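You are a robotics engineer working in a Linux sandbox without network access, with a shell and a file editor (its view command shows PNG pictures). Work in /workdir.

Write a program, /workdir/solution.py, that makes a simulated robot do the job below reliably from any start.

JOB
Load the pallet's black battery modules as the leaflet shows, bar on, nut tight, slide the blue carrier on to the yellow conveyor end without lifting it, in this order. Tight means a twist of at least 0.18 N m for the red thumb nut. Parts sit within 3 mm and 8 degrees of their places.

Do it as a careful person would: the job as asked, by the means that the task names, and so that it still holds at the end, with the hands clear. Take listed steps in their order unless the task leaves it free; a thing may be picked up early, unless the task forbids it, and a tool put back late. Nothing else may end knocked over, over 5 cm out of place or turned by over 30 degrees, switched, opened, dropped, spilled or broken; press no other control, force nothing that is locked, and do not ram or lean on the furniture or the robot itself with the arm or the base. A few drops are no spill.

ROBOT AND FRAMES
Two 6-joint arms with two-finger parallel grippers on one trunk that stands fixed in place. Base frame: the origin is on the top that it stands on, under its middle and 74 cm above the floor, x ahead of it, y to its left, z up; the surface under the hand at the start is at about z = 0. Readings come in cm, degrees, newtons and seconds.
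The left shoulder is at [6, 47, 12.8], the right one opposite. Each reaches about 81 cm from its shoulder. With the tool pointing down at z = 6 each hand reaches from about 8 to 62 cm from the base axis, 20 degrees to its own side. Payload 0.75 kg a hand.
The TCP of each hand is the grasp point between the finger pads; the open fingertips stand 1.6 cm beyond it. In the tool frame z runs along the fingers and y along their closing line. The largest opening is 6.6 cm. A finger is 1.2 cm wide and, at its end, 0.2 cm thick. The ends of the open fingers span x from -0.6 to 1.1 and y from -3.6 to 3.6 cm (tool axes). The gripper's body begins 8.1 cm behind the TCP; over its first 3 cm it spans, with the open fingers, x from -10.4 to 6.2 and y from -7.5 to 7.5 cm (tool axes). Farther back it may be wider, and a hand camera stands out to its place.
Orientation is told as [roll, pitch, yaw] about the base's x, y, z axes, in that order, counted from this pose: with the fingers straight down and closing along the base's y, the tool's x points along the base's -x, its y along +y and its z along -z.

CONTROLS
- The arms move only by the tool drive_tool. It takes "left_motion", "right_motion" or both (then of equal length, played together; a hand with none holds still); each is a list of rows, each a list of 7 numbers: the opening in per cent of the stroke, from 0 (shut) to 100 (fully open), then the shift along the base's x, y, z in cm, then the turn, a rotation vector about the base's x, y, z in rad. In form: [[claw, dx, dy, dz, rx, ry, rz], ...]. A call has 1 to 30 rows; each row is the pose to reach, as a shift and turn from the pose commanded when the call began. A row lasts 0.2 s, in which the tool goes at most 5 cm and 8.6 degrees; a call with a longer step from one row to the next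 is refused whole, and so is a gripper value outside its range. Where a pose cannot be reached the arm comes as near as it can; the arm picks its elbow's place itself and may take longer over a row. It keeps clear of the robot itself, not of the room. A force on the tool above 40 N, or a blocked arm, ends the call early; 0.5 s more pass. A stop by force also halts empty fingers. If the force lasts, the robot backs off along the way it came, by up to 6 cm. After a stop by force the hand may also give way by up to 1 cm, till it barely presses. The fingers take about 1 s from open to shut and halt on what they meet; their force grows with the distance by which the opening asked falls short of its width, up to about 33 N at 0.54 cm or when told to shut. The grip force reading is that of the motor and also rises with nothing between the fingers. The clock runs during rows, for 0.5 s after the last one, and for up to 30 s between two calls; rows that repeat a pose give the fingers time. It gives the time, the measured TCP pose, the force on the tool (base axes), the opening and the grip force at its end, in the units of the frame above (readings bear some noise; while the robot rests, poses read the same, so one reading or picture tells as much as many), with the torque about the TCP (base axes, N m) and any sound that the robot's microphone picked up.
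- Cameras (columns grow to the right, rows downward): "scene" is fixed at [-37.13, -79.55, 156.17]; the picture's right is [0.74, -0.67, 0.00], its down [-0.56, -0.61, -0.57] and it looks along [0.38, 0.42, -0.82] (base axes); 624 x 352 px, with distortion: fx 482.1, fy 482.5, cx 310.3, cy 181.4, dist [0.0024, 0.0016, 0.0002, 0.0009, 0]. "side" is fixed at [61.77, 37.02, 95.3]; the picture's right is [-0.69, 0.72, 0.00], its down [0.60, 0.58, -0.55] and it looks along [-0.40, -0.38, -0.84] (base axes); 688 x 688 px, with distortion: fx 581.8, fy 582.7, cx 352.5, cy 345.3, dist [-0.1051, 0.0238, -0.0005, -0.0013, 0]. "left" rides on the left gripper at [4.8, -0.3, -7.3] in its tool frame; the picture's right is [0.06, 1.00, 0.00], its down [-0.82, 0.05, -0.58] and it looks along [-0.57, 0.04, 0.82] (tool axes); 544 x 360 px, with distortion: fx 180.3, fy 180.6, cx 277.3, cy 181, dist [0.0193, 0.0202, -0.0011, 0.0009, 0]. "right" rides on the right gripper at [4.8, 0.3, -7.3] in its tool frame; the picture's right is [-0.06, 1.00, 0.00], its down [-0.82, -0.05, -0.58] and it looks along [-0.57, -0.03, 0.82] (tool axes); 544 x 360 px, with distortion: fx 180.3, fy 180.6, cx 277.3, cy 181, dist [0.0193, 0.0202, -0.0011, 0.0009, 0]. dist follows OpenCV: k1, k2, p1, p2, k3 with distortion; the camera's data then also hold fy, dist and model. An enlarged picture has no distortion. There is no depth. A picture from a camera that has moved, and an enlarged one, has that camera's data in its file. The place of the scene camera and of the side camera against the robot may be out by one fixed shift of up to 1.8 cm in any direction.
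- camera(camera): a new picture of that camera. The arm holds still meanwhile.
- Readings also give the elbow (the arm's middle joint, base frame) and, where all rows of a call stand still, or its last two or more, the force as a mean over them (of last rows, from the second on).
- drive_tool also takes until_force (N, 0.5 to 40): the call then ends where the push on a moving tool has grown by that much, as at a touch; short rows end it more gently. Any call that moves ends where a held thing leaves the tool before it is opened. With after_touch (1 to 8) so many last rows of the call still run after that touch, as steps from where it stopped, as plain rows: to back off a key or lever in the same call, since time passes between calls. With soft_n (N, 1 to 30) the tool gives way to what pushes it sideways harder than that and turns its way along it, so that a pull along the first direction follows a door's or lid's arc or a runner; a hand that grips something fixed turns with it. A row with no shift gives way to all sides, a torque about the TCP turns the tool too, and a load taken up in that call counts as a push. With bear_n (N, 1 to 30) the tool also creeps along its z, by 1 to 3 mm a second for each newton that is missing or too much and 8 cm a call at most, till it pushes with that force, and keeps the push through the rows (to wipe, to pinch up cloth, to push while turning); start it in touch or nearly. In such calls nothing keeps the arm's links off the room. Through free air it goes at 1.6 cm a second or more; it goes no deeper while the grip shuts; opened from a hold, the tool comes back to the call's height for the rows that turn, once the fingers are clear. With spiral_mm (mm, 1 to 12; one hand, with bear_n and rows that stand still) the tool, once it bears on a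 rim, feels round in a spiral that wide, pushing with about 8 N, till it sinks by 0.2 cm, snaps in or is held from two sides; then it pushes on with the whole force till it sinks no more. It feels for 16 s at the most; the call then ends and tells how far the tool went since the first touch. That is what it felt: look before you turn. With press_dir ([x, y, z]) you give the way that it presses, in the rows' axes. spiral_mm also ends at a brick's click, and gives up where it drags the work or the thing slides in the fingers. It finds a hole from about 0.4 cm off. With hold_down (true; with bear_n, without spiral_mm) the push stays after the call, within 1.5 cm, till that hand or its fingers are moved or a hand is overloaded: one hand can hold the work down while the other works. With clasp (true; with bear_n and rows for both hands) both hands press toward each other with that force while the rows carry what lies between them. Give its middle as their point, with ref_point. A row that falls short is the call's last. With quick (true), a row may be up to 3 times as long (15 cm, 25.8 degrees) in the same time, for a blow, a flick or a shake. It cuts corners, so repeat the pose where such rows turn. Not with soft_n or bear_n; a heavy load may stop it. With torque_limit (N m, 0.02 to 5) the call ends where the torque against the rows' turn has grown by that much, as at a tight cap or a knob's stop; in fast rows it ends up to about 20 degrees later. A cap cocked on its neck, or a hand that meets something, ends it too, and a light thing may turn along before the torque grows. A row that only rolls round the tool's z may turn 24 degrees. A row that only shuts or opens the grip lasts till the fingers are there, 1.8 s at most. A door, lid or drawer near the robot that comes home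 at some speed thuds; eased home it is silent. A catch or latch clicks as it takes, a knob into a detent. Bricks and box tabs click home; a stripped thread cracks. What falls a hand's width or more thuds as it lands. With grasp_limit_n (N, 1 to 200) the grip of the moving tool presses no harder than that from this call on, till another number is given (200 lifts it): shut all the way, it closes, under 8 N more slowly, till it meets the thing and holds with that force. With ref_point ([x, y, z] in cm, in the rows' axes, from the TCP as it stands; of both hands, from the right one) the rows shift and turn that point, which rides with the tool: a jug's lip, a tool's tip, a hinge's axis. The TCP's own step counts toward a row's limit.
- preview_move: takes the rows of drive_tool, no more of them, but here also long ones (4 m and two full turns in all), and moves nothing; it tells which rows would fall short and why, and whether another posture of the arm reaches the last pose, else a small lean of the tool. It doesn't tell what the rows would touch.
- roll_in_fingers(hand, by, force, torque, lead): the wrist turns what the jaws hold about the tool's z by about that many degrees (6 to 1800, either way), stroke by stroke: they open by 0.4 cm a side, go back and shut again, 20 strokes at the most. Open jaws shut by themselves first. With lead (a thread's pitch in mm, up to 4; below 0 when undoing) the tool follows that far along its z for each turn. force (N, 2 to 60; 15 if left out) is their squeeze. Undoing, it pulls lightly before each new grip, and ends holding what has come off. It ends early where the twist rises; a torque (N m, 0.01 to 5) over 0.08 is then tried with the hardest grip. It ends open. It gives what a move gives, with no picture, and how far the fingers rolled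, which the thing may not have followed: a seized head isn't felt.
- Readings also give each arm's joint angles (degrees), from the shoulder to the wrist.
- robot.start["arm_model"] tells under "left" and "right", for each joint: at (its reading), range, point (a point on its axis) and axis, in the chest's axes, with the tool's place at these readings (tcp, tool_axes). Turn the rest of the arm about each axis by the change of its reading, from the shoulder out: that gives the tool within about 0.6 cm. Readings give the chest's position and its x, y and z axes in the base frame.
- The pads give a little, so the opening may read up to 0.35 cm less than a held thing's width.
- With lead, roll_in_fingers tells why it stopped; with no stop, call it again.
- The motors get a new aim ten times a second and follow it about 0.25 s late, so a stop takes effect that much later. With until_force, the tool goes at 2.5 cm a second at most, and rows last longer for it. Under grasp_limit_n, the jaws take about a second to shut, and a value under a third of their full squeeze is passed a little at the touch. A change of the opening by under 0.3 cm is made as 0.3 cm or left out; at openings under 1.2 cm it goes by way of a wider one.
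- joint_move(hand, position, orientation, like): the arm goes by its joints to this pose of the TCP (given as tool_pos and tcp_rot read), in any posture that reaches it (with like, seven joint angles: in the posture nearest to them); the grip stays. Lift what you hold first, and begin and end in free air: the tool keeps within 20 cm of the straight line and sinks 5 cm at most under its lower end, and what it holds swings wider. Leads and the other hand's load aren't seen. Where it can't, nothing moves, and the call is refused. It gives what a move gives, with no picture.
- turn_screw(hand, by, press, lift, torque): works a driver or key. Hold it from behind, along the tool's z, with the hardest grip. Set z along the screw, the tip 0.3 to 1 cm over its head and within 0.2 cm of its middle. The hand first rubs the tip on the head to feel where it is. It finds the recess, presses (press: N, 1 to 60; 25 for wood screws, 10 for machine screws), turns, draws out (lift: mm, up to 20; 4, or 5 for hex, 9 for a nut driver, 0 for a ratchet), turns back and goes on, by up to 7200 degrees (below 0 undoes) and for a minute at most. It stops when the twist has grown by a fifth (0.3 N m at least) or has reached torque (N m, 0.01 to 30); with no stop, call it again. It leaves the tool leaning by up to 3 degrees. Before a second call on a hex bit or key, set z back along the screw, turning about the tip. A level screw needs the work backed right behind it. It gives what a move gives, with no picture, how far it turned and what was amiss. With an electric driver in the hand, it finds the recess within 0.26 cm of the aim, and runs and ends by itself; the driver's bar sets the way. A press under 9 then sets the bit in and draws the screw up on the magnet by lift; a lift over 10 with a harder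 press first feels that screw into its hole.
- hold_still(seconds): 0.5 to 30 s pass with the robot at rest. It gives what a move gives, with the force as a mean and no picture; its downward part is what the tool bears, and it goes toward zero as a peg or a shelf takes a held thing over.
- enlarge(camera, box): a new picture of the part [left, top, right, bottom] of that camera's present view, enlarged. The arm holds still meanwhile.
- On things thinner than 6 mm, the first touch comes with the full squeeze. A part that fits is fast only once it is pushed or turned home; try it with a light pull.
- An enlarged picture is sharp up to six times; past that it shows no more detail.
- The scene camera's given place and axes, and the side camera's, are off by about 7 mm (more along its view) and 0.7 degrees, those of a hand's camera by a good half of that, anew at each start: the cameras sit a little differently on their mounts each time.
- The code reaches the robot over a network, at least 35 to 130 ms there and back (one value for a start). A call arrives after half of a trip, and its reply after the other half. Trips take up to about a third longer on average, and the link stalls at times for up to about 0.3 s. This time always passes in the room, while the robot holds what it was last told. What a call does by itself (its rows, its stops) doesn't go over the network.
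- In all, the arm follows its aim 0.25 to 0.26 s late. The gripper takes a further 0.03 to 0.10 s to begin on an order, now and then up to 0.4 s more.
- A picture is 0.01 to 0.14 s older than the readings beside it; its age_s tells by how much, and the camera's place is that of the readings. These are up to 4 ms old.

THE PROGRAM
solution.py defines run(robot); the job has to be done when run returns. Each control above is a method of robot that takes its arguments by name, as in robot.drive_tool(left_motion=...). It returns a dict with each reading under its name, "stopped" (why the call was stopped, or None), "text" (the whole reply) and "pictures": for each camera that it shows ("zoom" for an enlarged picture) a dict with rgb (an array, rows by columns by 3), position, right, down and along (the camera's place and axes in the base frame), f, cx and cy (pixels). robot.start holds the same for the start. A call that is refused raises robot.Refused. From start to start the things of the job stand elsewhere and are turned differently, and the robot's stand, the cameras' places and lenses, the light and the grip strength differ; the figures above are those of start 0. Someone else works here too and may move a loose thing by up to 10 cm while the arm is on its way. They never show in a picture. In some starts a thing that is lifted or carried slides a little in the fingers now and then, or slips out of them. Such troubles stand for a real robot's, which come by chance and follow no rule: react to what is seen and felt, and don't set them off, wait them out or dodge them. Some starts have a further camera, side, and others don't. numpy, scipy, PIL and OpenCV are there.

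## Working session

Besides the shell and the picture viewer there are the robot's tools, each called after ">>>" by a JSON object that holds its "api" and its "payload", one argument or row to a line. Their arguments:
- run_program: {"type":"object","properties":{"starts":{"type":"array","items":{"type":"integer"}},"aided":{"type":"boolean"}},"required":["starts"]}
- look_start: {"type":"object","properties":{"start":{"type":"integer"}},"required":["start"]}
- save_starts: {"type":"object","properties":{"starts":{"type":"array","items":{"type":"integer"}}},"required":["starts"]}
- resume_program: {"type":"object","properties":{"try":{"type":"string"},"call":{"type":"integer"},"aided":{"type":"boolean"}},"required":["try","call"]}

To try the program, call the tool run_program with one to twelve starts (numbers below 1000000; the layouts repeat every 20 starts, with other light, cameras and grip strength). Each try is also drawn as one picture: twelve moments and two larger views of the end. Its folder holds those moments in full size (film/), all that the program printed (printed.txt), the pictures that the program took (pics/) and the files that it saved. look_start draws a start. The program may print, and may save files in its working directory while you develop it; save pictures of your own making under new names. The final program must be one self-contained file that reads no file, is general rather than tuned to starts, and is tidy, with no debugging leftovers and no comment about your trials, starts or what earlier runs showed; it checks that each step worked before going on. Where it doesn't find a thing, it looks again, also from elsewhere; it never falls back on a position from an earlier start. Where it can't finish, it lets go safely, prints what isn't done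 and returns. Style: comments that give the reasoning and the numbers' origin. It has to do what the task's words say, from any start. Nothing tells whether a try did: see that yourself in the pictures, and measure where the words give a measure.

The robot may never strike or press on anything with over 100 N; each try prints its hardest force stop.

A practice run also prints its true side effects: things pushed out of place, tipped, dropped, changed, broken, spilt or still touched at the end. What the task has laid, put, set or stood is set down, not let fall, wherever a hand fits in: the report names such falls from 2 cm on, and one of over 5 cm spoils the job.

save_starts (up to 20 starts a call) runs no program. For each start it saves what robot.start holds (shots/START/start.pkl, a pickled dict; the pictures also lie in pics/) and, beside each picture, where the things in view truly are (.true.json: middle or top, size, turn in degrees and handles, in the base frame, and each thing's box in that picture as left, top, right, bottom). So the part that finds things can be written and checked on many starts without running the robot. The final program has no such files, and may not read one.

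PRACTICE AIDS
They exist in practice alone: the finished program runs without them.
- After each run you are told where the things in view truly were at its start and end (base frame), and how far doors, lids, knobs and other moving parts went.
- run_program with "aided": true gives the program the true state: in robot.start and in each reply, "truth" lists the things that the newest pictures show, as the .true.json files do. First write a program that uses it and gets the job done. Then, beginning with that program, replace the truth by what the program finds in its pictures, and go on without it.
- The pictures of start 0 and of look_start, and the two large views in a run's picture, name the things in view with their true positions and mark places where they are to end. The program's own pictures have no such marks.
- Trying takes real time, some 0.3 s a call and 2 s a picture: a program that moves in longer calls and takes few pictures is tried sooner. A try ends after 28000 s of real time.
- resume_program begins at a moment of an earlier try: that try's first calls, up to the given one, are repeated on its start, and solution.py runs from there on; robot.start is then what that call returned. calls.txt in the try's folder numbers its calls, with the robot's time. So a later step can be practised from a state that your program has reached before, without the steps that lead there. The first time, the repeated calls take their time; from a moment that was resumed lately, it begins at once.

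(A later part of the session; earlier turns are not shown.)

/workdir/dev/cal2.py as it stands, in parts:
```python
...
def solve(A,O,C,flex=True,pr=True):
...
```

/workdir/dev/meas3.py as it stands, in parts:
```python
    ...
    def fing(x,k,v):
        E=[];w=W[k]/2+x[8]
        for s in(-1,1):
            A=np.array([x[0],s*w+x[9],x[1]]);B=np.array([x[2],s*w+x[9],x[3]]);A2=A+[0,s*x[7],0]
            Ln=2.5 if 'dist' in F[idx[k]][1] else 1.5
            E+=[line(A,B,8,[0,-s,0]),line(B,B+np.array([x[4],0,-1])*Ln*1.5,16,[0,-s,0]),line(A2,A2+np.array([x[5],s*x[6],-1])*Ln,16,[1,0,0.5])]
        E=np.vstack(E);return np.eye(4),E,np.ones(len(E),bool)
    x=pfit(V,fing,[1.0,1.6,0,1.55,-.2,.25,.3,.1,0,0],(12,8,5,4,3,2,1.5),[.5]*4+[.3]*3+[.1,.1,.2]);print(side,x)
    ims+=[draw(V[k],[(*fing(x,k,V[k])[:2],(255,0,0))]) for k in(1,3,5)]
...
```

View /workdir/v/a.png

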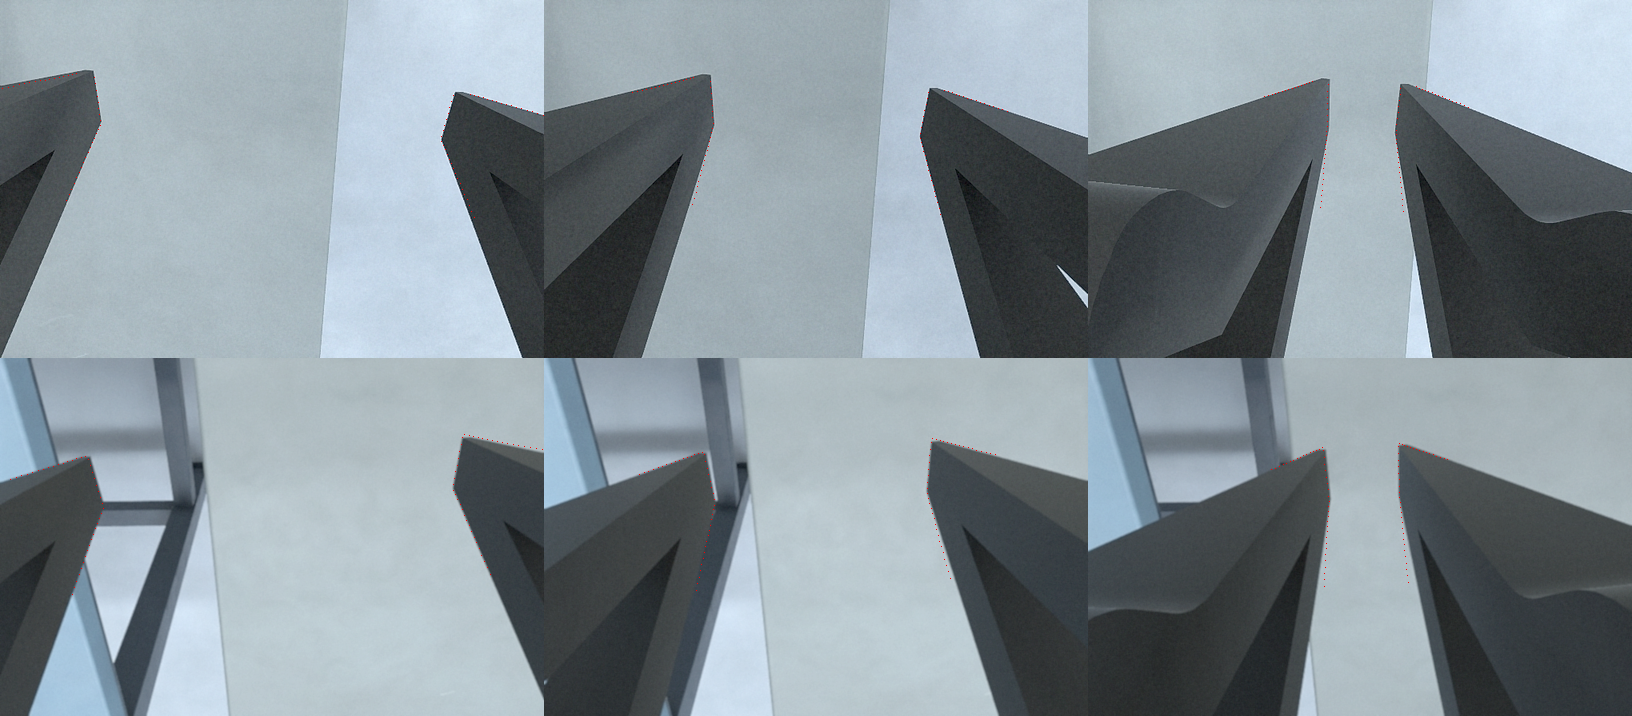

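```bash
cd /workdir; sed -i 's/np.array(\[x\[4\],0,-1\])/np.array([x[4],s*x[10],-1])/; s/\[1.0,1.6,0,1.55,-.2,.25,.3,.1,0,0\]/[.8,1.5,-.2,1.5,-.15,.2,.45,.1,0,0,.04]/; s/\[.1,.1,.2\])/[.1,.1,.2,.1])/; s/(12,8,5,4,3,2,1.5)/(12,12,8,8,5,4,3,2,1.5)/' dev/meas3.py; python3 dev/meas3.py
```

```text
n 473 med 0.17
L [ 0.765  1.471 -0.182  1.484 -0.376  0.197  0.456  0.34  -0.005 -0.013  0.108]
[array([0.83, 2.  , 1.35]), array([ 2.35,  2.  , -4.6 ]), array([ 2.9 ,  2.  , -5.23]), array([ 3.06,  2.  , -5.66]), array([ 2.83,  2.  , -6.08]), array([-0.1 ,  2.  ,  1.22]), array([-1.22,  2.  , -5.72])]
n 440 med 0.23
R [ 0.835  1.263 -0.196  1.315 -0.334  0.234  0.363  0.174  0.017 -0.011  0.092]
```

```bash
cd /workdir; mkdir -p src; cat > src/a_base.py <<'E'
"""Load the battery modules into the carrier, clamp them and send the carrier down the conveyor.

The fits are far tighter (0.5 to 0.8 mm a side) than the arms' readings are true (1 cm, 3
degrees). So each arm first calibrates itself on the carrier's pocket rims, and every grasp and
every insertion is aimed with an enlarged picture of the hand's camera, taken just before it.
Lengths are in cm, poses are 4 x 4 matrices in the base frame unless another frame is named.
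"""
import cv2
import numpy as np
from numpy.linalg import inv, norm
from scipy.optimize import least_squares
from scipy.spatial.transform import Rotation

# ---------------------------------------------------------------------------------------------
# The parts' own measures, triangulated from enlarged pictures. Where they stand is never assumed.

# Carrier frame: on the post's axis, level with the pocket rims, y along the conveyor.
RIM_Z = 7.05                        # height of the rims over the bench
RIM_IN, RIM_OUT = 2.563, 2.8        # radii of a rim's flat top; inside it lies a 2 mm lead-in
POCKET_DEPTH = 1.57
# The leaflet's order: the far row (step 2), then the near row (step 3).
POCKETS = [(x, y) for x in (4.0, -4.0) for y in (-9.9, -3.3, 3.3, 9.9)]
PLATE = (7.5, 13.5)                 # half width and half length
STUD_TOP, STUD_FLAT = 9.44, 0.3     # height and radius of the flat end of the M8 stud
THREAD_MM = 1.25                    # pitch of an M8 thread
# Module frame: middle of its top, the lid's line along y, the label toward -x. The leaflet shows
# all lines along the bar, so a loaded module has the carrier's axes.
MODULE_R, MODULE_H = 2.3, 8.6
LID_R, LID_Z = 1.745, -0.2          # the lid lies sunk in a dark groove ...
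LIP_R, LIP_Z = 1.845, -0.03         # ... whose outer wall ends at this lip
SEAT_Z = MODULE_H - POCKET_DEPTH    # top of a seated module, in the carrier frame
TRAY_TOP = 12.6                     # top of a module that stands in the pallet's tray
# Bar frame: middle of its top face, y along it. Nut frame: middle of its top face.
BAR_W, BAR_L, BAR_T, BAR_HOLE = 5.0, 24.4, 1.0, 1.3
NUT_R, NUT_H, BRASS_R, BORE_R = 1.5, 1.4, 0.727, 0.426
REST_Z = 5.0                        # the rest that holds the bar and the nut ready

# The gripper, in the tool frame.
STROKE = 6.6
TIP_X, TIP_Z = (-0.19, 0.8), 1.5    # the two corners of a fingertip, as the hand's camera sees them
UP = np.array([0.0, 0.0, 1.0])
DOWN = np.diag([-1.0, 1.0, -1.0])   # the tool's axes with the fingers straight down


class Trouble(Exception):
    """The job can't go on."""


# ---------------------------------------------------------------------------------------------
# Poses

def rot(vector):
    return cv2.Rodrigues(np.asarray(vector, float))[0]


def about_z(degrees):
    return rot(UP * np.radians(degrees))


def frame(axes=np.eye(3), place=(0, 0, 0)):
    pose = np.eye(4)
    pose[:3, :3], pose[:3, 3] = axes, place
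    return pose


def at(pose, points):
    return np.asarray(points, float) @ pose[:3, :3].T + pose[:3, 3]


def gap(a, b):
    """Shift and rotation vector that lead from pose a to pose b."""
    turn = Rotation.from_matrix(b[:3, :3] @ a[:3, :3].T).as_rotvec()
    return np.concatenate([b[:3, 3] - a[:3, 3], turn])


def shifted(pose, step):
    return frame(rot(step[3:]) @ pose[:3, :3], pose[:3, 3] + step[:3])


def raised(pose, height):
    return frame(pose[:3, :3], pose[:3, 3] + UP * height)


def heading(pose):
    """Turn about the vertical in degrees, taken from y, which a lean of the tool leaves level."""
    return np.degrees(np.arctan2(-pose[0, 1], pose[1, 1]))


def levelled(pose):
    return frame(about_z(heading(pose)), pose[:3, 3])


def tilt(pose):
    return np.degrees(np.arccos(np.clip(abs(pose[2, 2]), 0, 1)))


def apart(a, b):
    """Level distance between two poses."""
    return norm(a[:2, 3] - b[:2, 3])


def tool_axes(yaw, lean=0.0):
    """Fingers down, turned by yaw, and leaning forward about their closing line for more reach."""
    return about_z(yaw) @ rot([0, -np.radians(lean), 0]) @ DOWN


def unit(v):
    return v / np.maximum(norm(v, axis=-1, keepdims=True), 1e-9)


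def spread(level, height, lean, yaw):
    """Covariance of a pose from its standard deviations in cm and degrees."""
    return np.diag(np.array([level, level, height, *np.radians([lean, lean, yaw])]) ** 2)


E
cat > src/b_vision.py <<'E'
# ---------------------------------------------------------------------------------------------
# Vision. A thing is modelled by its edges: each row holds a point, the edge's direction there and
# the direction toward the brighter side. Edges hold under any exposure and colour cast.

def sample(image, pixels):
    pixels = np.asarray(pixels, np.float32)
    grid = pixels.reshape(-1, pixels.shape[-2], 2)
    values = cv2.remap(image, grid, None, cv2.INTER_LINEAR, borderMode=cv2.BORDER_REPLICATE)
    return values.reshape(pixels.shape[:-1] + image.shape[2:])


def told_pose(picture):
    axes = np.array([picture["right"], picture["down"], picture["along"]]).T
    return frame(Rotation.from_matrix(axes).as_matrix(), picture["position"])


class View:
    """A picture with its camera's pose; `free` is 1 where no finger or border is in the way."""

    def __init__(self, picture, pose):
        self.pose = pose
        self.rgb = np.asarray(picture["rgb"], np.float32)
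        self.grey = cv2.GaussianBlur(self.rgb.mean(axis=2), (0, 0), 0.7)
        self.focus = np.array([picture["f"], picture.get("fy", picture["f"])])
        self.centre = np.array([picture["cx"], picture["cy"]])
        self.dist = np.array(picture.get("dist", np.zeros(5)), float)
        self.free = np.zeros(self.grey.shape, np.float32)
        self.free[4:-4, 4:-4] = 1

    def pix(self, points, pose=None):
        local = at(inv(self.pose if pose is None else pose), points)
        depth = np.maximum(local[..., 2], 0.5)
        x, y = np.clip(local[..., 0] / depth, -4, 4), np.clip(local[..., 1] / depth, -4, 4)
        k1, k2, p1, p2, k3 = self.dist
        r2 = x * x + y * y
        gain = 1 + r2 * (k1 + r2 * (k2 + r2 * k3))
        bent = [x * gain + 2 * p1 * x * y + p2 * (r2 + 2 * x * x),
                y * gain + p1 * (r2 + 2 * y * y) + 2 * p2 * x * y]
        return np.stack(bent, axis=-1) * self.focus + self.centre

    def shows(self, points):
        return sample(self.free, self.pix(points)) > 0.99

    def cover(self, points):
        """Mark what lies behind the convex hull of these points as hidden."""
        hull = cv2.convexHull(np.rint(np.clip(self.pix(points), -3e4, 3e4)).astype(np.int32))
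        cv2.fillConvexPoly(self.free, hull, 0)
        cv2.polylines(self.free, [hull], True, 0, 7)

    def flat(self, pose, reach, per_cm):
        """The pixels of a square of pose's xy plane, for a picture of it as from straight above."""
        steps = np.arange(-round(reach * per_cm), round(reach * per_cm) + 1) / per_cm
        grid = np.stack(np.broadcast_arrays(steps[None, :], steps[:, None], 0.0), axis=-1)
        return self.pix(at(pose, grid))

    def eye(self, pose):
        """The camera's place in a thing's frame."""
        return at(inv(pose), self.pose[:3, 3])


def circle(centre, radius, count, brighter):
    """brighter is 1 where the outside is the brighter side, -1 where the inside is."""
    angle = (np.arange(count) + 0.5) * 2 * np.pi / count
    out = np.c_[np.cos(angle), np.sin(angle), np.zeros(count)]
    return np.c_[np.asarray(centre) + radius * out, np.cross(UP, out), out * brighter]


def line(a, b, count, brighter):
    a, b = np.asarray(a, float), np.asarray(b, float)
    part = (np.arange(count)[:, None] + 0.5) / count
    return np.c_[a + part * (b - a), np.tile(unit(b - a), (count, 1)), np.tile(brighter, (count, 1))]


def rectangle(half_x, half_y, z, counts, brighter):
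    """counts: points on each side along x and on each side along y."""
    return np.vstack(
        [line((-half_x, s * half_y, z), (half_x, s * half_y, z), counts[0], (0, s * brighter, 0))
         for s in (-1, 1)]
        + [line((s * half_x, -half_y, z), (s * half_x, half_y, z), counts[1], (s * brighter, 0, 0))
           for s in (-1, 1)])


def unhidden(view, pose, edges, cylinders):
    """The edges that no cylinder (pose of its top, radius, length) hides from the camera."""
    keep = np.ones(len(edges), bool)
    for top, radius, length in cylinders:
        start = at(inv(top) @ pose, edges[:, :3])
        ray = view.eye(top) - start
        rise = np.where(abs(ray[:, 2]) < 1e-6, 1e-6, ray[:, 2])
        ends = np.sort([(-length - 0.1 - start[:, 2]) / rise, (0.1 - start[:, 2]) / rise], axis=0)
        low, high = np.maximum(ends[0], 0), np.minimum(ends[1], 1)
        nearest = -(start[:, :2] * ray[:, :2]).sum(1) / ((ray[:, :2] ** 2).sum(1) + 1e-9)
        miss = norm(start[:, :2] + np.clip(nearest, low, high)[:, None] * ray[:, :2], axis=1)
        keep &= (low > high) | (miss > radius + 0.1)
    return edges[keep]


def seek(image, pixels, normals, width):
    """Offset (to a fraction of a pixel) and strength of the best step up along each normal."""
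    steps = np.arange(-width - 1, width + 1.01, 0.5)
    along = normals[:, ::-1] * [1, -1]
    across = pixels[:, None] + steps[:, None] * normals[:, None]
    profile = sum(sample(image, across + k * along[:, None]) for k in (-1.2, 0, 1.2)) / 3
    slope, steps = profile[:, 2:] - profile[:, :-2], steps[2:-2]
    inner = slope[:, 1:-1]
    peak = (inner >= slope[:, 2:]) & (inner >= slope[:, :-2])
    best = np.argmax(np.sqrt(np.maximum(inner, 0)) * peak * np.exp(-0.5 * (steps / width) ** 2), 1)
    row = np.arange(len(slope))
    a, b, c = slope[row, best], slope[row, best + 1], slope[row, best + 2]
    return steps[best] + 0.25 * (a - c) / np.minimum(a - 2 * b + c, -1e-6), b * peak[row, best]


class Fit:
    """A fitted pose; `count` edge points, `share` of those in sight, lie on an edge."""

    def __init__(self, pose, share=0.0, count=0, weight=np.zeros((6, 6))):
        self.pose, self.share, self.count, self.weight = pose, share, count, weight


def track(view, expected, cov, edges, start=None, widths=(6, 4, 3, 2, 2, 1.5), image=None):
    """Pull a pose on to the picture's edges, in narrowing bands; cov keeps it near `expected`."""
    image = view.grey if image is None else image
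    pose = expected if start is None else start
    prior = inv(cov)
    for width in widths:
        seen = edges[view.shows(at(pose, edges[:, :3]))] if len(edges) else edges
        if len(seen) < 8:
            return Fit(pose)
        points = seen[:, :3]
        pixels = view.pix(at(pose, points))
        normals = unit(view.pix(at(pose, points + 0.01 * seen[:, 3:6])) - pixels)[:, ::-1] * [1, -1]
        bright = view.pix(at(pose, points + 0.01 * seen[:, 6:9])) - pixels
        normals *= np.sign((bright * normals).sum(1))[:, None]
        offset, strength = seek(image, pixels, normals, width)
        trust = np.clip((strength - 1.5) / 4, 0, 1)         # grain makes slopes of 1 to 2 levels
        jac = np.array([((view.pix(at(shifted(pose, step), points)) - pixels) * normals).sum(1)
                        for step in np.eye(6) * 1e-3]).T * 1e3
        step = np.zeros(6)
        for _ in range(4):
            miss = (offset - jac @ step) / (0.25 * width)
            weights = trust / (1 + miss ** 2) ** 2 / (0.5 * width) ** 2
            weight = jac.T @ (jac * weights[:, None])
            pull = jac.T @ (weights * offset) - prior @ gap(expected, pose)
            step = np.linalg.solve(weight + prior, pull)
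        pose = shifted(pose, step)
    good = (trust > 0.3) & (abs(offset - jac @ step) < 0.9)
    return Fit(pose, good.mean(), int(good.sum()), weight)


def scan(view, pose, edges, reach, per_cm, turns=(0,), scales=(1,), top=3, image=None):
    """Best places for a flat thing within `reach` of a pose, as starts for track().

    The picture is rectified to the thing's plane, and the edges' directions are matched at every
    place in it. A scale other than 1 stands for a thing that is nearer to the camera or farther.
    """
    height = np.median(edges[:, 2])
    rim = int(norm(edges[:, :2], axis=1).max() * max(scales) * per_cm) + 3
    half = int(reach * per_cm)
    pixels = view.flat(pose @ frame(place=UP * height), (rim + half) / per_cm, per_cm)
    flat = cv2.GaussianBlur(sample(view.grey if image is None else image, pixels), (0, 0), 0.7)
    free = sample(view.free, pixels)
    gx, gy = cv2.Sobel(flat, -1, 1, 0) / 8, cv2.Sobel(flat, -1, 0, 1) / 8
    size = np.hypot(gx, gy) + 1.5
    answers = []
    for angle in np.arange(16) * np.pi / 8:
        agree = np.maximum((gx * np.cos(angle) + gy * np.sin(angle)) / size, 0) ** 4 * free
        agree = cv2.dilate(agree.astype(np.float32), np.ones((3, 3), np.uint8))
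        # An edge in plain sight that isn't there counts against a place; a hidden one doesn't.
        answers.append(cv2.GaussianBlur(agree - 0.15 * free, (0, 0), 0.8))
    found = []
    for turn in turns:
        sides = edges[:, 6:9] @ about_z(turn).T
        bins = np.rint(np.arctan2(sides[:, 1], sides[:, 0]) * 8 / np.pi).astype(int) % 16
        for scale in scales:
            cells = np.rint(edges[:, :3] @ about_z(turn).T * scale * per_cm).astype(int) + rim
            score = sum(answers[b][y:y + 2 * half + 1, x:x + 2 * half + 1]
                        for (x, y, _), b in zip(cells, bins)) / len(edges)
            peaks = (score == cv2.dilate(score, np.ones((9, 9), np.uint8))) & (score > 0.02)
            found += [(score[y, x], (x - half) / per_cm, (y - half) / per_cm, turn, scale)
                      for y, x in zip(*np.nonzero(peaks))]
    places, starts = [], []
    for _, x, y, turn, scale in sorted(found, reverse=True):
        if all(np.hypot(x - a, y - b) > 0.8 for a, b in places):
            start = pose @ frame(about_z(turn), (x, y, 0))
            start[:3, 3] += (at(start, UP * height) - view.pose[:3, 3]) * (1 / scale - 1)
            places.append((x, y))
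            starts.append(start)
            if len(starts) == top:
                break
    return starts


def best_of(fits):
    return max(fits, key=lambda fit: fit.count, default=Fit(np.eye(4)))


def blobs(view, middle, reach, test):
    """Patches of a colour on a level plane, the largest first, as (area, outline points)."""
    per_cm = 4
    pixels = view.flat(frame(place=middle), reach, per_cm)
    mask = test(*np.moveaxis(sample(view.rgb, pixels), -1, 0)) & (sample(view.free, pixels) > 0.99)
    mask = cv2.morphologyEx(mask.astype(np.uint8), cv2.MORPH_OPEN, np.ones((3, 3), np.uint8))
    outlines = cv2.findContours(mask, cv2.RETR_EXTERNAL, cv2.CHAIN_APPROX_NONE)[0]
    patches = [(cv2.contourArea(o) / per_cm ** 2, o[:, 0] / per_cm - reach + np.asarray(middle)[:2])
               for o in outlines]
    return sorted(patches, key=lambda patch: -patch[0])


def long_axis_pose(outline, height):
    """Pose of the smallest rectangle round an outline, its long side along y."""
    (x, y), (a, b), angle = cv2.minAreaRect(outline.astype(np.float32))
    yaw = (angle + (90 if a > b else 0) + 90) % 180 - 90
    return frame(about_z(yaw), (x, y, height))


def is_blue(r, g, b):
    return (b > 1.45 * r) & (b > 1.25 * g) & (b > 35)


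def is_red(r, g, b):
    return (r > 1.7 * g) & (r > 1.5 * b) & (r > 60)


def is_brown(r, g, b):
    return (r > 1.12 * g) & (r > 1.35 * b) & (g > b) & (r > 35)


def rim_edges(count):
    return np.vstack([circle((x, y, 0), radius, count, brighter) for x, y in POCKETS
                      for radius, brighter in ((RIM_IN, 1), (RIM_OUT, -1))])


def lid_edges(view, pose, count=48):
    """Both walls of the lid's groove, but for the side where the lip hides it from the camera."""
    edges = np.vstack([circle(UP * LID_Z, LID_R, count, -1), circle(UP * LIP_Z, LIP_R, count, 1)])
    sight = view.eye(pose) - edges[:, :3]
    toward = (unit(edges[:, :2]) * sight[:, :2]).sum(1) / abs(sight[:, 2])
    return edges[toward < 0.35]     # the groove, 1 mm wide and 1.7 mm deep, closes up at 0.6


def with_lid_line(view, pose):
    """The module's pose turned so that y runs along its lid's line, within a quarter turn."""
    angles = np.arange(-90, 90, 1.0)
    strip = np.stack(np.broadcast_arrays(np.linspace(-0.25, 0.25, 21)[:, None],
                                         np.linspace(-1.45, 1.45, 30)[None, :], LID_Z), axis=-1)
    points = np.array([strip @ about_z(angle).T for angle in angles])
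    profile = np.median(sample(view.grey, view.pix(at(pose, points))), axis=2)
    valley = (profile[:, :-6] + profile[:, 6:]) / 2 - profile[:, 3:-3]
    score = valley.max(axis=1)
    score = np.roll(score, 1) + score + np.roll(score, -1)
    return pose @ frame(about_z(angles[np.argmax(score)]))


def finger_edges(width):
    """Outline of both fingertips, which are darker than nearly anything behind them."""
    edges = []
    for side in (-1, 1):
        back, front = (np.array([x, side * width / 2, TIP_Z]) for x in TIP_X)
        outer = front + (0, side * 0.25, 0)
        edges += [line(back, front, 10, (0, -side, 0)),
                  line(back, back + 2 * np.array([-0.355, side * 0.1, -1]), 16, (0, -side, 0)),
                  line(outer, outer + 1.2 * np.array([0.215, side * 0.41, -1]), 16, (1, 0, 0.5))]
    return np.vstack(edges)


E
cat > src/c_arm.py <<'E'
# ---------------------------------------------------------------------------------------------
# The arms

def finger_points(width, side, length=9.6):
    """Points on a finger: a wedge that grows from its tip to the size given for the body."""
    return np.array([(x, side * (width / 2 + y), TIP_Z - h)
                     for h in np.arange(0, length + 0.01, 0.4)
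                     for x in np.linspace(TIP_X[0] - 0.2 * h, TIP_X[1] + (0.22 if h < 6 else 0.33) * h, 4)
                     for y in (0, 0.2 + 0.43 * h)])


def gripper_points(width):
    """The fingers, and the undersides of their rail, of the front mount and of the camera."""
    rail = [(x, y, -8.1) for x in (-3.5, 0, 3.5) for y in np.linspace(-7.5, 7.5, 11)]
    mount = [(x, y, -8.1) for x in np.linspace(-10.4, 6.2, 12) for y in (-3, 0, 3)]
    camera = [(x, y, -6.2) for x in (3.5, 6.2) for y in (-1.5, 1.5)]
    return np.vstack([finger_points(width, -1), finger_points(width, 1), rail, mount, camera])


def clearance(points, pillars):
    """Least distance of points from upright pillars (x, y, radius, top)."""
    pillars = np.asarray(pillars, float)
    aside = norm(points[:, None, :2] - pillars[:, :2], axis=2) - pillars[:, 2]
    return np.maximum(aside, points[:, None, 2] - pillars[:, 3]).min()


class Arm:
    """One arm. Its poses are true ones: the readings' joint angles plus calibrated offsets."""

    JOINTS = [0, 1, 3, 4, 5, 6]     # the readings list seven angles; the third joint doesn't exist
    # Friction leaves each joint this far behind its command (measured by small steps to and fro).
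    BAND = np.radians([0.13, 0.9, 0.48, 0.14, 0.2, 0.18])

    def __init__(self, robot, side):
        self.robot, self.side = robot, side
        self.sign = 1 if side == "left" else -1
        model, chest = robot.start["arm_model"][side], np.array(robot.start["chest position"])
        self.zero = np.radians(model["at"])[self.JOINTS]
        self.limits = np.radians(model["range"])[self.JOINTS]
        self.limits[2, 0] = np.radians(14)      # the elbow is straight at 11 degrees: never flip it
        self.points = np.array(model["point"])[self.JOINTS] + chest
        self.axes = unit(np.array(model["axis"])[self.JOINTS])
        self.tool = frame(Rotation.from_matrix(np.array(model["tool_axes"]).T).as_matrix(),
                          np.array(model["tcp"]) + chest)
        self.offset = np.zeros(6)
        self.lag = np.zeros(6)                  # how far each joint's command leads the joint
        self.opening = STROKE                   # the opening asked for
        self.read(robot.start)
        picture = robot.start["pictures"].get(side) or robot.camera(camera=side)["pictures"][side]
        self.told_mount = inv(self.forward(self.q)) @ told_pose(picture)
        self.mount = self.told_mount
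        self.whole = View(picture, told_pose(picture))

    def forward(self, q, jacobian=False):
        pose, axes, points = np.eye(4), [], []
        for axis, point, angle in zip(self.axes, self.points, q - self.zero):
            axes.append(pose[:3, :3] @ axis)
            points.append(at(pose, point))
            turn = rot(axis * angle)
            pose = pose @ frame(turn, point - turn @ point)
        pose = pose @ self.tool
        if jacobian:
            return pose, np.c_[np.cross(axes, pose[:3, 3] - np.array(points)), axes].T
        return pose

    def inverse(self, pose, q):
        """Joint angles near q for a pose, and by how much they miss it."""
        weights = np.array([1, 1, 1, 20, 20, 20])   # a turn counts as at the 20 cm of the hand
        for _ in range(40):
            now, jac = self.forward(q, jacobian=True)
            miss, jac = gap(now, pose) * weights, jac * weights[:, None]
            if norm(miss) < 1e-3:
                break
            step = np.linalg.solve(jac.T @ jac + np.eye(6) * (0.05 + 2 * norm(miss)), jac.T @ miss)
            q = np.clip(q + step, *self.limits.T)
        return q, norm(miss)

    def reaches(self, pose):
        """Whether the pose leaves the elbow and the wrist room for corrections."""
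        if not -126 <= self.sign * heading(pose) <= 51:     # any two headings lie under 180 apart
            return False
        out = pose[:2, 3] - self.points[1, :2]
        waist = -self.sign * np.degrees(np.arctan2(out[1], out[0]))
        guess = np.radians([waist, 15, 70, 0, 95, waist + self.sign * heading(pose)])
        q, miss = self.inverse(pose, np.clip(guess, *self.limits.T))
        q = np.degrees(q)
        return miss < 0.02 and 27 < q[2] < 168 and 15 < q[4] < 122 and abs(q[5]) < 168

    def drawn_in(self, pose):
        """The pose, moved toward the shoulder as far as it takes to be reached."""
        inward = unit((self.points[1] - pose[:3, 3]) * [1, 1, 0])
        for distance in np.arange(0, 45, 1.5):
            nearer = frame(pose[:3, :3], pose[:3, 3] + inward * distance)
            if self.reaches(nearer):
                return nearer
        return None

    def read(self, reply):
        self.reply = reply
        turn = Rotation.from_euler("xyz", reply[self.side + "_tcp_rot"], degrees=True).as_matrix()
        told = frame(turn @ DOWN, reply[self.side + "_tool_pos"])
        # The pose is told more finely than the joint angles are.
        self.q = self.inverse(told, np.radians(reply[self.side + "_joint angles"])[self.JOINTS])[0]
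        self.width = reply[self.side + "_grip_width"]

    @property
    def pose(self):
        return self.forward(self.q + self.offset)

    def drive(self, commands, **options):
        """Send commanded poses, the first being the present one, within the limits of a row."""
        poses = [commands[0]]
        for a, b in zip(commands, commands[1:]):
            step = gap(a, b)
            parts = int(max(norm(step[:3]) / 4.8, norm(step[3:]) / np.radians(8.2))) + 1
            poses += [shifted(a, step * k / parts) for k in range(1, parts + 1)]
        claw = float(np.clip(100 * self.opening / STROKE, 0, 100))
        for first in range(0, len(poses) - 1, 30):
            rows = [[claw] + gap(poses[first], pose).tolist() for pose in poses[first + 1:first + 31]]
            self.read(self.robot.drive_tool(**{self.side + "_motion": rows}, **options))
            if self.reply["stopped"]:
                return False
        return True

    def move(self, *waypoints, speed=4.0, pressing=False, **options):
        """Go through the waypoints in straight lines, at `speed` cm a row; False if stopped.

        Each joint is commanded ahead by its friction band in the direction in which it moves,
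        which keeps the lines straight where a joint turns round.
        """
        q, lag, start = self.q, self.lag, self.pose
        commands = [self.forward(q + lag)]
        for goal in waypoints:
            step = gap(start, goal)
            rows = max(norm(step[:3]) / speed, np.degrees(norm(step[3:])) / (1.8 * speed))
            pace = np.ones(int(rows) + (2 if rows > 0.6 else 1))
            pace[[0, -1]] = 0.5                 # gentle starts and stops keep the corners sharp
            for part in np.cumsum(pace) / pace.sum():
                ahead = self.inverse(shifted(start, step * part), q + self.offset)[0] - self.offset
                q, lag = ahead, np.clip(lag + 10 * (ahead - q), -self.BAND, self.BAND)
                commands.append(self.forward(q + lag))
            start = goal
        before = self.q
        arrived = self.drive(commands + commands[-1:], **options)
        self.lag = lag
        if arrived and pressing:
            self.lag = q + lag - self.q         # the command lies beyond what the hand rests on
        elif arrived and abs(q - before).max() < 0.05:
            self.lag = np.clip(q + lag - self.q, -self.BAND, self.BAND)
        return arrived

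    def settle(self, goal, point=(0, 0, TIP_Z), within=0.06, tries=4):
        """Correct until a point that rides with the tool is that near its place, sideways."""
        for _ in range(tries):
            miss = at(goal, point) - at(self.pose, point)
            turn = np.degrees(norm(gap(self.pose, goal)[3:]))
            if norm(miss[:2]) < within and abs(miss[2]) < 0.12 + 2 * within and turn < 0.5 + 4 * within:
                break
            if not self.move(goal):
                return False
        return True

    def grip(self, opening):
        self.opening = min(opening, STROKE)
        self.drive([self.forward(self.q + self.lag)] * 3)

    def look(self, points=None, margin=12, widest=340):
        """A picture from the hand: whole, or enlarged to what it holds of these points."""
        if points is None:
            picture = self.robot.camera(camera=self.side)["pictures"][self.side]
        else:
            size = np.array(self.whole.grey.shape[::-1])
            pixels = np.clip(self.whole.pix(points, self.pose @ self.mount), 0, size)
            low, high = pixels.min(axis=0) - margin, pixels.max(axis=0) + margin
            # Past six times there is no more detail; under 1.6 times rims and grooves blur away.
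            half = size / 2 * np.clip(((high - low) / size).max(), 1 / 6, widest / size[0])
            middle = np.clip((low + high) / 2, half, size - half)
            box = [int(round(x)) for x in (*(middle - half), *(middle + half))]
            picture = self.robot.enlarge(camera=self.side, box=box)["pictures"]["zoom"]
        self.q = self.inverse(told_pose(picture) @ inv(self.told_mount), self.q)[0]
        view = View(picture, self.pose @ self.mount)
        for side in (-1, 1):
            view.cover(at(self.pose, finger_points(self.width, side, 7.2)))
        return view


def calibrate(arms, sights, fingers, carrier):
    """Fit the arms' joint offsets and camera mounts, and the carrier's place, to what was seen.

    sights: (arm, joint readings, carrier in the camera's frame, weight of that fit).
    fingers: for an arm, the tool in the camera's frame, as its fingertips show it.
    """
    # What is known beforehand: offsets of about 2 degrees, mounts off by 4 mm and 0.4 degrees.
    sigma = np.concatenate([np.radians([2] * 6), [0.4] * 3, np.radians([0.4] * 3)])
    floor = spread(0.025, 0.025, 0.06, 0.05)        # what six offsets leave unexplained
    whiten = [np.linalg.cholesky(inv(inv(weight) + floor)).T for *_, weight in sights]
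    finger_sigma = np.concatenate([[0.05, 0.04, 0.03], np.radians([1, 1, 0.25])])

    def unpack(x):
        parts = {arm: x[3 + 12 * k:15 + 12 * k] * sigma for k, arm in enumerate(arms)}
        place = frame(about_z(heading(carrier) + x[2]), (*(carrier[:2, 3] + x[:2]), RIM_Z))
        return place, {arm: (p[:6], shifted(arm.told_mount, p[6:])) for arm, p in parts.items()}

    def misses(x):
        place, models = unpack(x)
        rows = [x[:3] / 10, x[3:]]
        for (arm, q, seen, _), scale in zip(sights, whiten):
            offset, mount = models[arm]
            rows.append(scale @ gap(place, arm.forward(q + offset) @ mount @ seen))
        for arm, seen in fingers.items():
            rows.append(gap(np.eye(4), models[arm][1] @ seen) / finger_sigma)
        return np.concatenate(rows)

    fit = least_squares(misses, np.zeros(3 + 12 * len(arms)))
    fit = least_squares(misses, fit.x, loss="soft_l1", f_scale=2)
    place, models = unpack(fit.x)
    for arm in arms:
        arm.offset, arm.mount = models[arm]
    return place, np.sqrt(np.mean(fit.fun ** 2))


E
```

```text
(no output)
```

```bash
cd /workdir && ls && cat src/a_base.py
```

```text
dev
mont.py
pics
runs
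shots
solution.py
src
start0
tools_summary.py
v
"""Load the battery modules into the carrier, clamp them and send the carrier down the conveyor.

The fits are far tighter (0.5 to 0.8 mm a side) than the arms' readings are true (1 cm, 3
degrees). So each arm first calibrates itself on the carrier's pocket rims, and every grasp and
every insertion is aimed with an enlarged picture of the hand's camera, taken just before it.
Lengths are in cm, poses are 4 x 4 matrices in the base frame unless another frame is named.
"""
import cv2
import numpy as np
from numpy.linalg import inv, norm
from scipy.optimize import least_squares
from scipy.spatial.transform import Rotation

# ---------------------------------------------------------------------------------------------
# The parts' own measures, triangulated from enlarged pictures. Where they stand is never assumed.

# Carrier frame: on the post's axis, level with the pocket rims, y along the conveyor.
RIM_Z = 7.05                        # height of the rims over the bench
RIM_IN, RIM_OUT = 2.563, 2.8        # radii of a rim's flat top; inside it lies a 2 mm lead-in
POCKET_DEPTH = 1.57
# The leaflet's order: the far row (step 2), then the near row (step 3).
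POCKETS = [(x, y) for x in (4.0, -4.0) for y in (-9.9, -3.3, 3.3, 9.9)]
PLATE = (7.5, 13.5)                 # half width and half length
STUD_TOP, STUD_FLAT = 9.44, 0.3     # height and radius of the flat end of the M8 stud
THREAD_MM = 1.25                    # pitch of an M8 thread
# Module frame: middle of its top, the lid's line along y, the label toward -x. The leaflet shows
# all lines along the bar, so a loaded module has the carrier's axes.
MODULE_R, MODULE_H = 2.3, 8.6
LID_R, LID_Z = 1.745, -0.2          # the lid lies sunk in a dark groove ...
LIP_R, LIP_Z = 1.845, -0.03         # ... whose outer wall ends at this lip
SEAT_Z = MODULE_H - POCKET_DEPTH    # top of a seated module, in the carrier frame
TRAY_TOP = 12.6                     # top of a module that stands in the pallet's tray
# Bar frame: middle of its top face, y along it. Nut frame: middle of its top face.
BAR_W, BAR_L, BAR_T, BAR_HOLE = 5.0, 24.4, 1.0, 1.3
NUT_R, NUT_H, BRASS_R, BORE_R = 1.5, 1.4, 0.727, 0.426
REST_Z = 5.0                        # the rest that holds the bar and the nut ready

# The gripper, in the tool frame.
STROKE = 6.6
TIP_X, TIP_Z = (-0.19, 0.8), 1.5    # the two corners of a fingertip, as the hand's camera sees them
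UP = np.array([0.0, 0.0, 1.0])
DOWN = np.diag([-1.0, 1.0, -1.0])   # the tool's axes with the fingers straight down


class Trouble(Exception):
    """The job can't go on."""


# ---------------------------------------------------------------------------------------------
# Poses

def rot(vector):
    return cv2.Rodrigues(np.asarray(vector, float))[0]


def about_z(degrees):
    return rot(UP * np.radians(degrees))


def frame(axes=np.eye(3), place=(0, 0, 0)):
    pose = np.eye(4)
    pose[:3, :3], pose[:3, 3] = axes, place
    return pose


def at(pose, points):
    return np.asarray(points, float) @ pose[:3, :3].T + pose[:3, 3]


def gap(a, b):
    """Shift and rotation vector that lead from pose a to pose b."""
    turn = Rotation.from_matrix(b[:3, :3] @ a[:3, :3].T).as_rotvec()
    return np.concatenate([b[:3, 3] - a[:3, 3], turn])


def shifted(pose, step):
    return frame(rot(step[3:]) @ pose[:3, :3], pose[:3, 3] + step[:3])


def raised(pose, height):
    return frame(pose[:3, :3], pose[:3, 3] + UP * height)


def heading(pose):
    """Turn about the vertical in degrees, taken from y, which a lean of the tool leaves level."""
    return np.degrees(np.arctan2(-pose[0, 1], pose[1, 1]))


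def levelled(pose):
    return frame(about_z(heading(pose)), pose[:3, 3])


def tilt(pose):
    return np.degrees(np.arccos(np.clip(abs(pose[2, 2]), 0, 1)))


def apart(a, b):
    """Level distance between two poses."""
    return norm(a[:2, 3] - b[:2, 3])


def tool_axes(yaw, lean=0.0):
    """Fingers down, turned by yaw, and leaning forward about their closing line for more reach."""
    return about_z(yaw) @ rot([0, -np.radians(lean), 0]) @ DOWN


def unit(v):
    return v / np.maximum(norm(v, axis=-1, keepdims=True), 1e-9)


def spread(level, height, lean, yaw):
    """Covariance of a pose from its standard deviations in cm and degrees."""
    return np.diag(np.array([level, level, height, *np.radians([lean, lean, yaw])]) ** 2)
```

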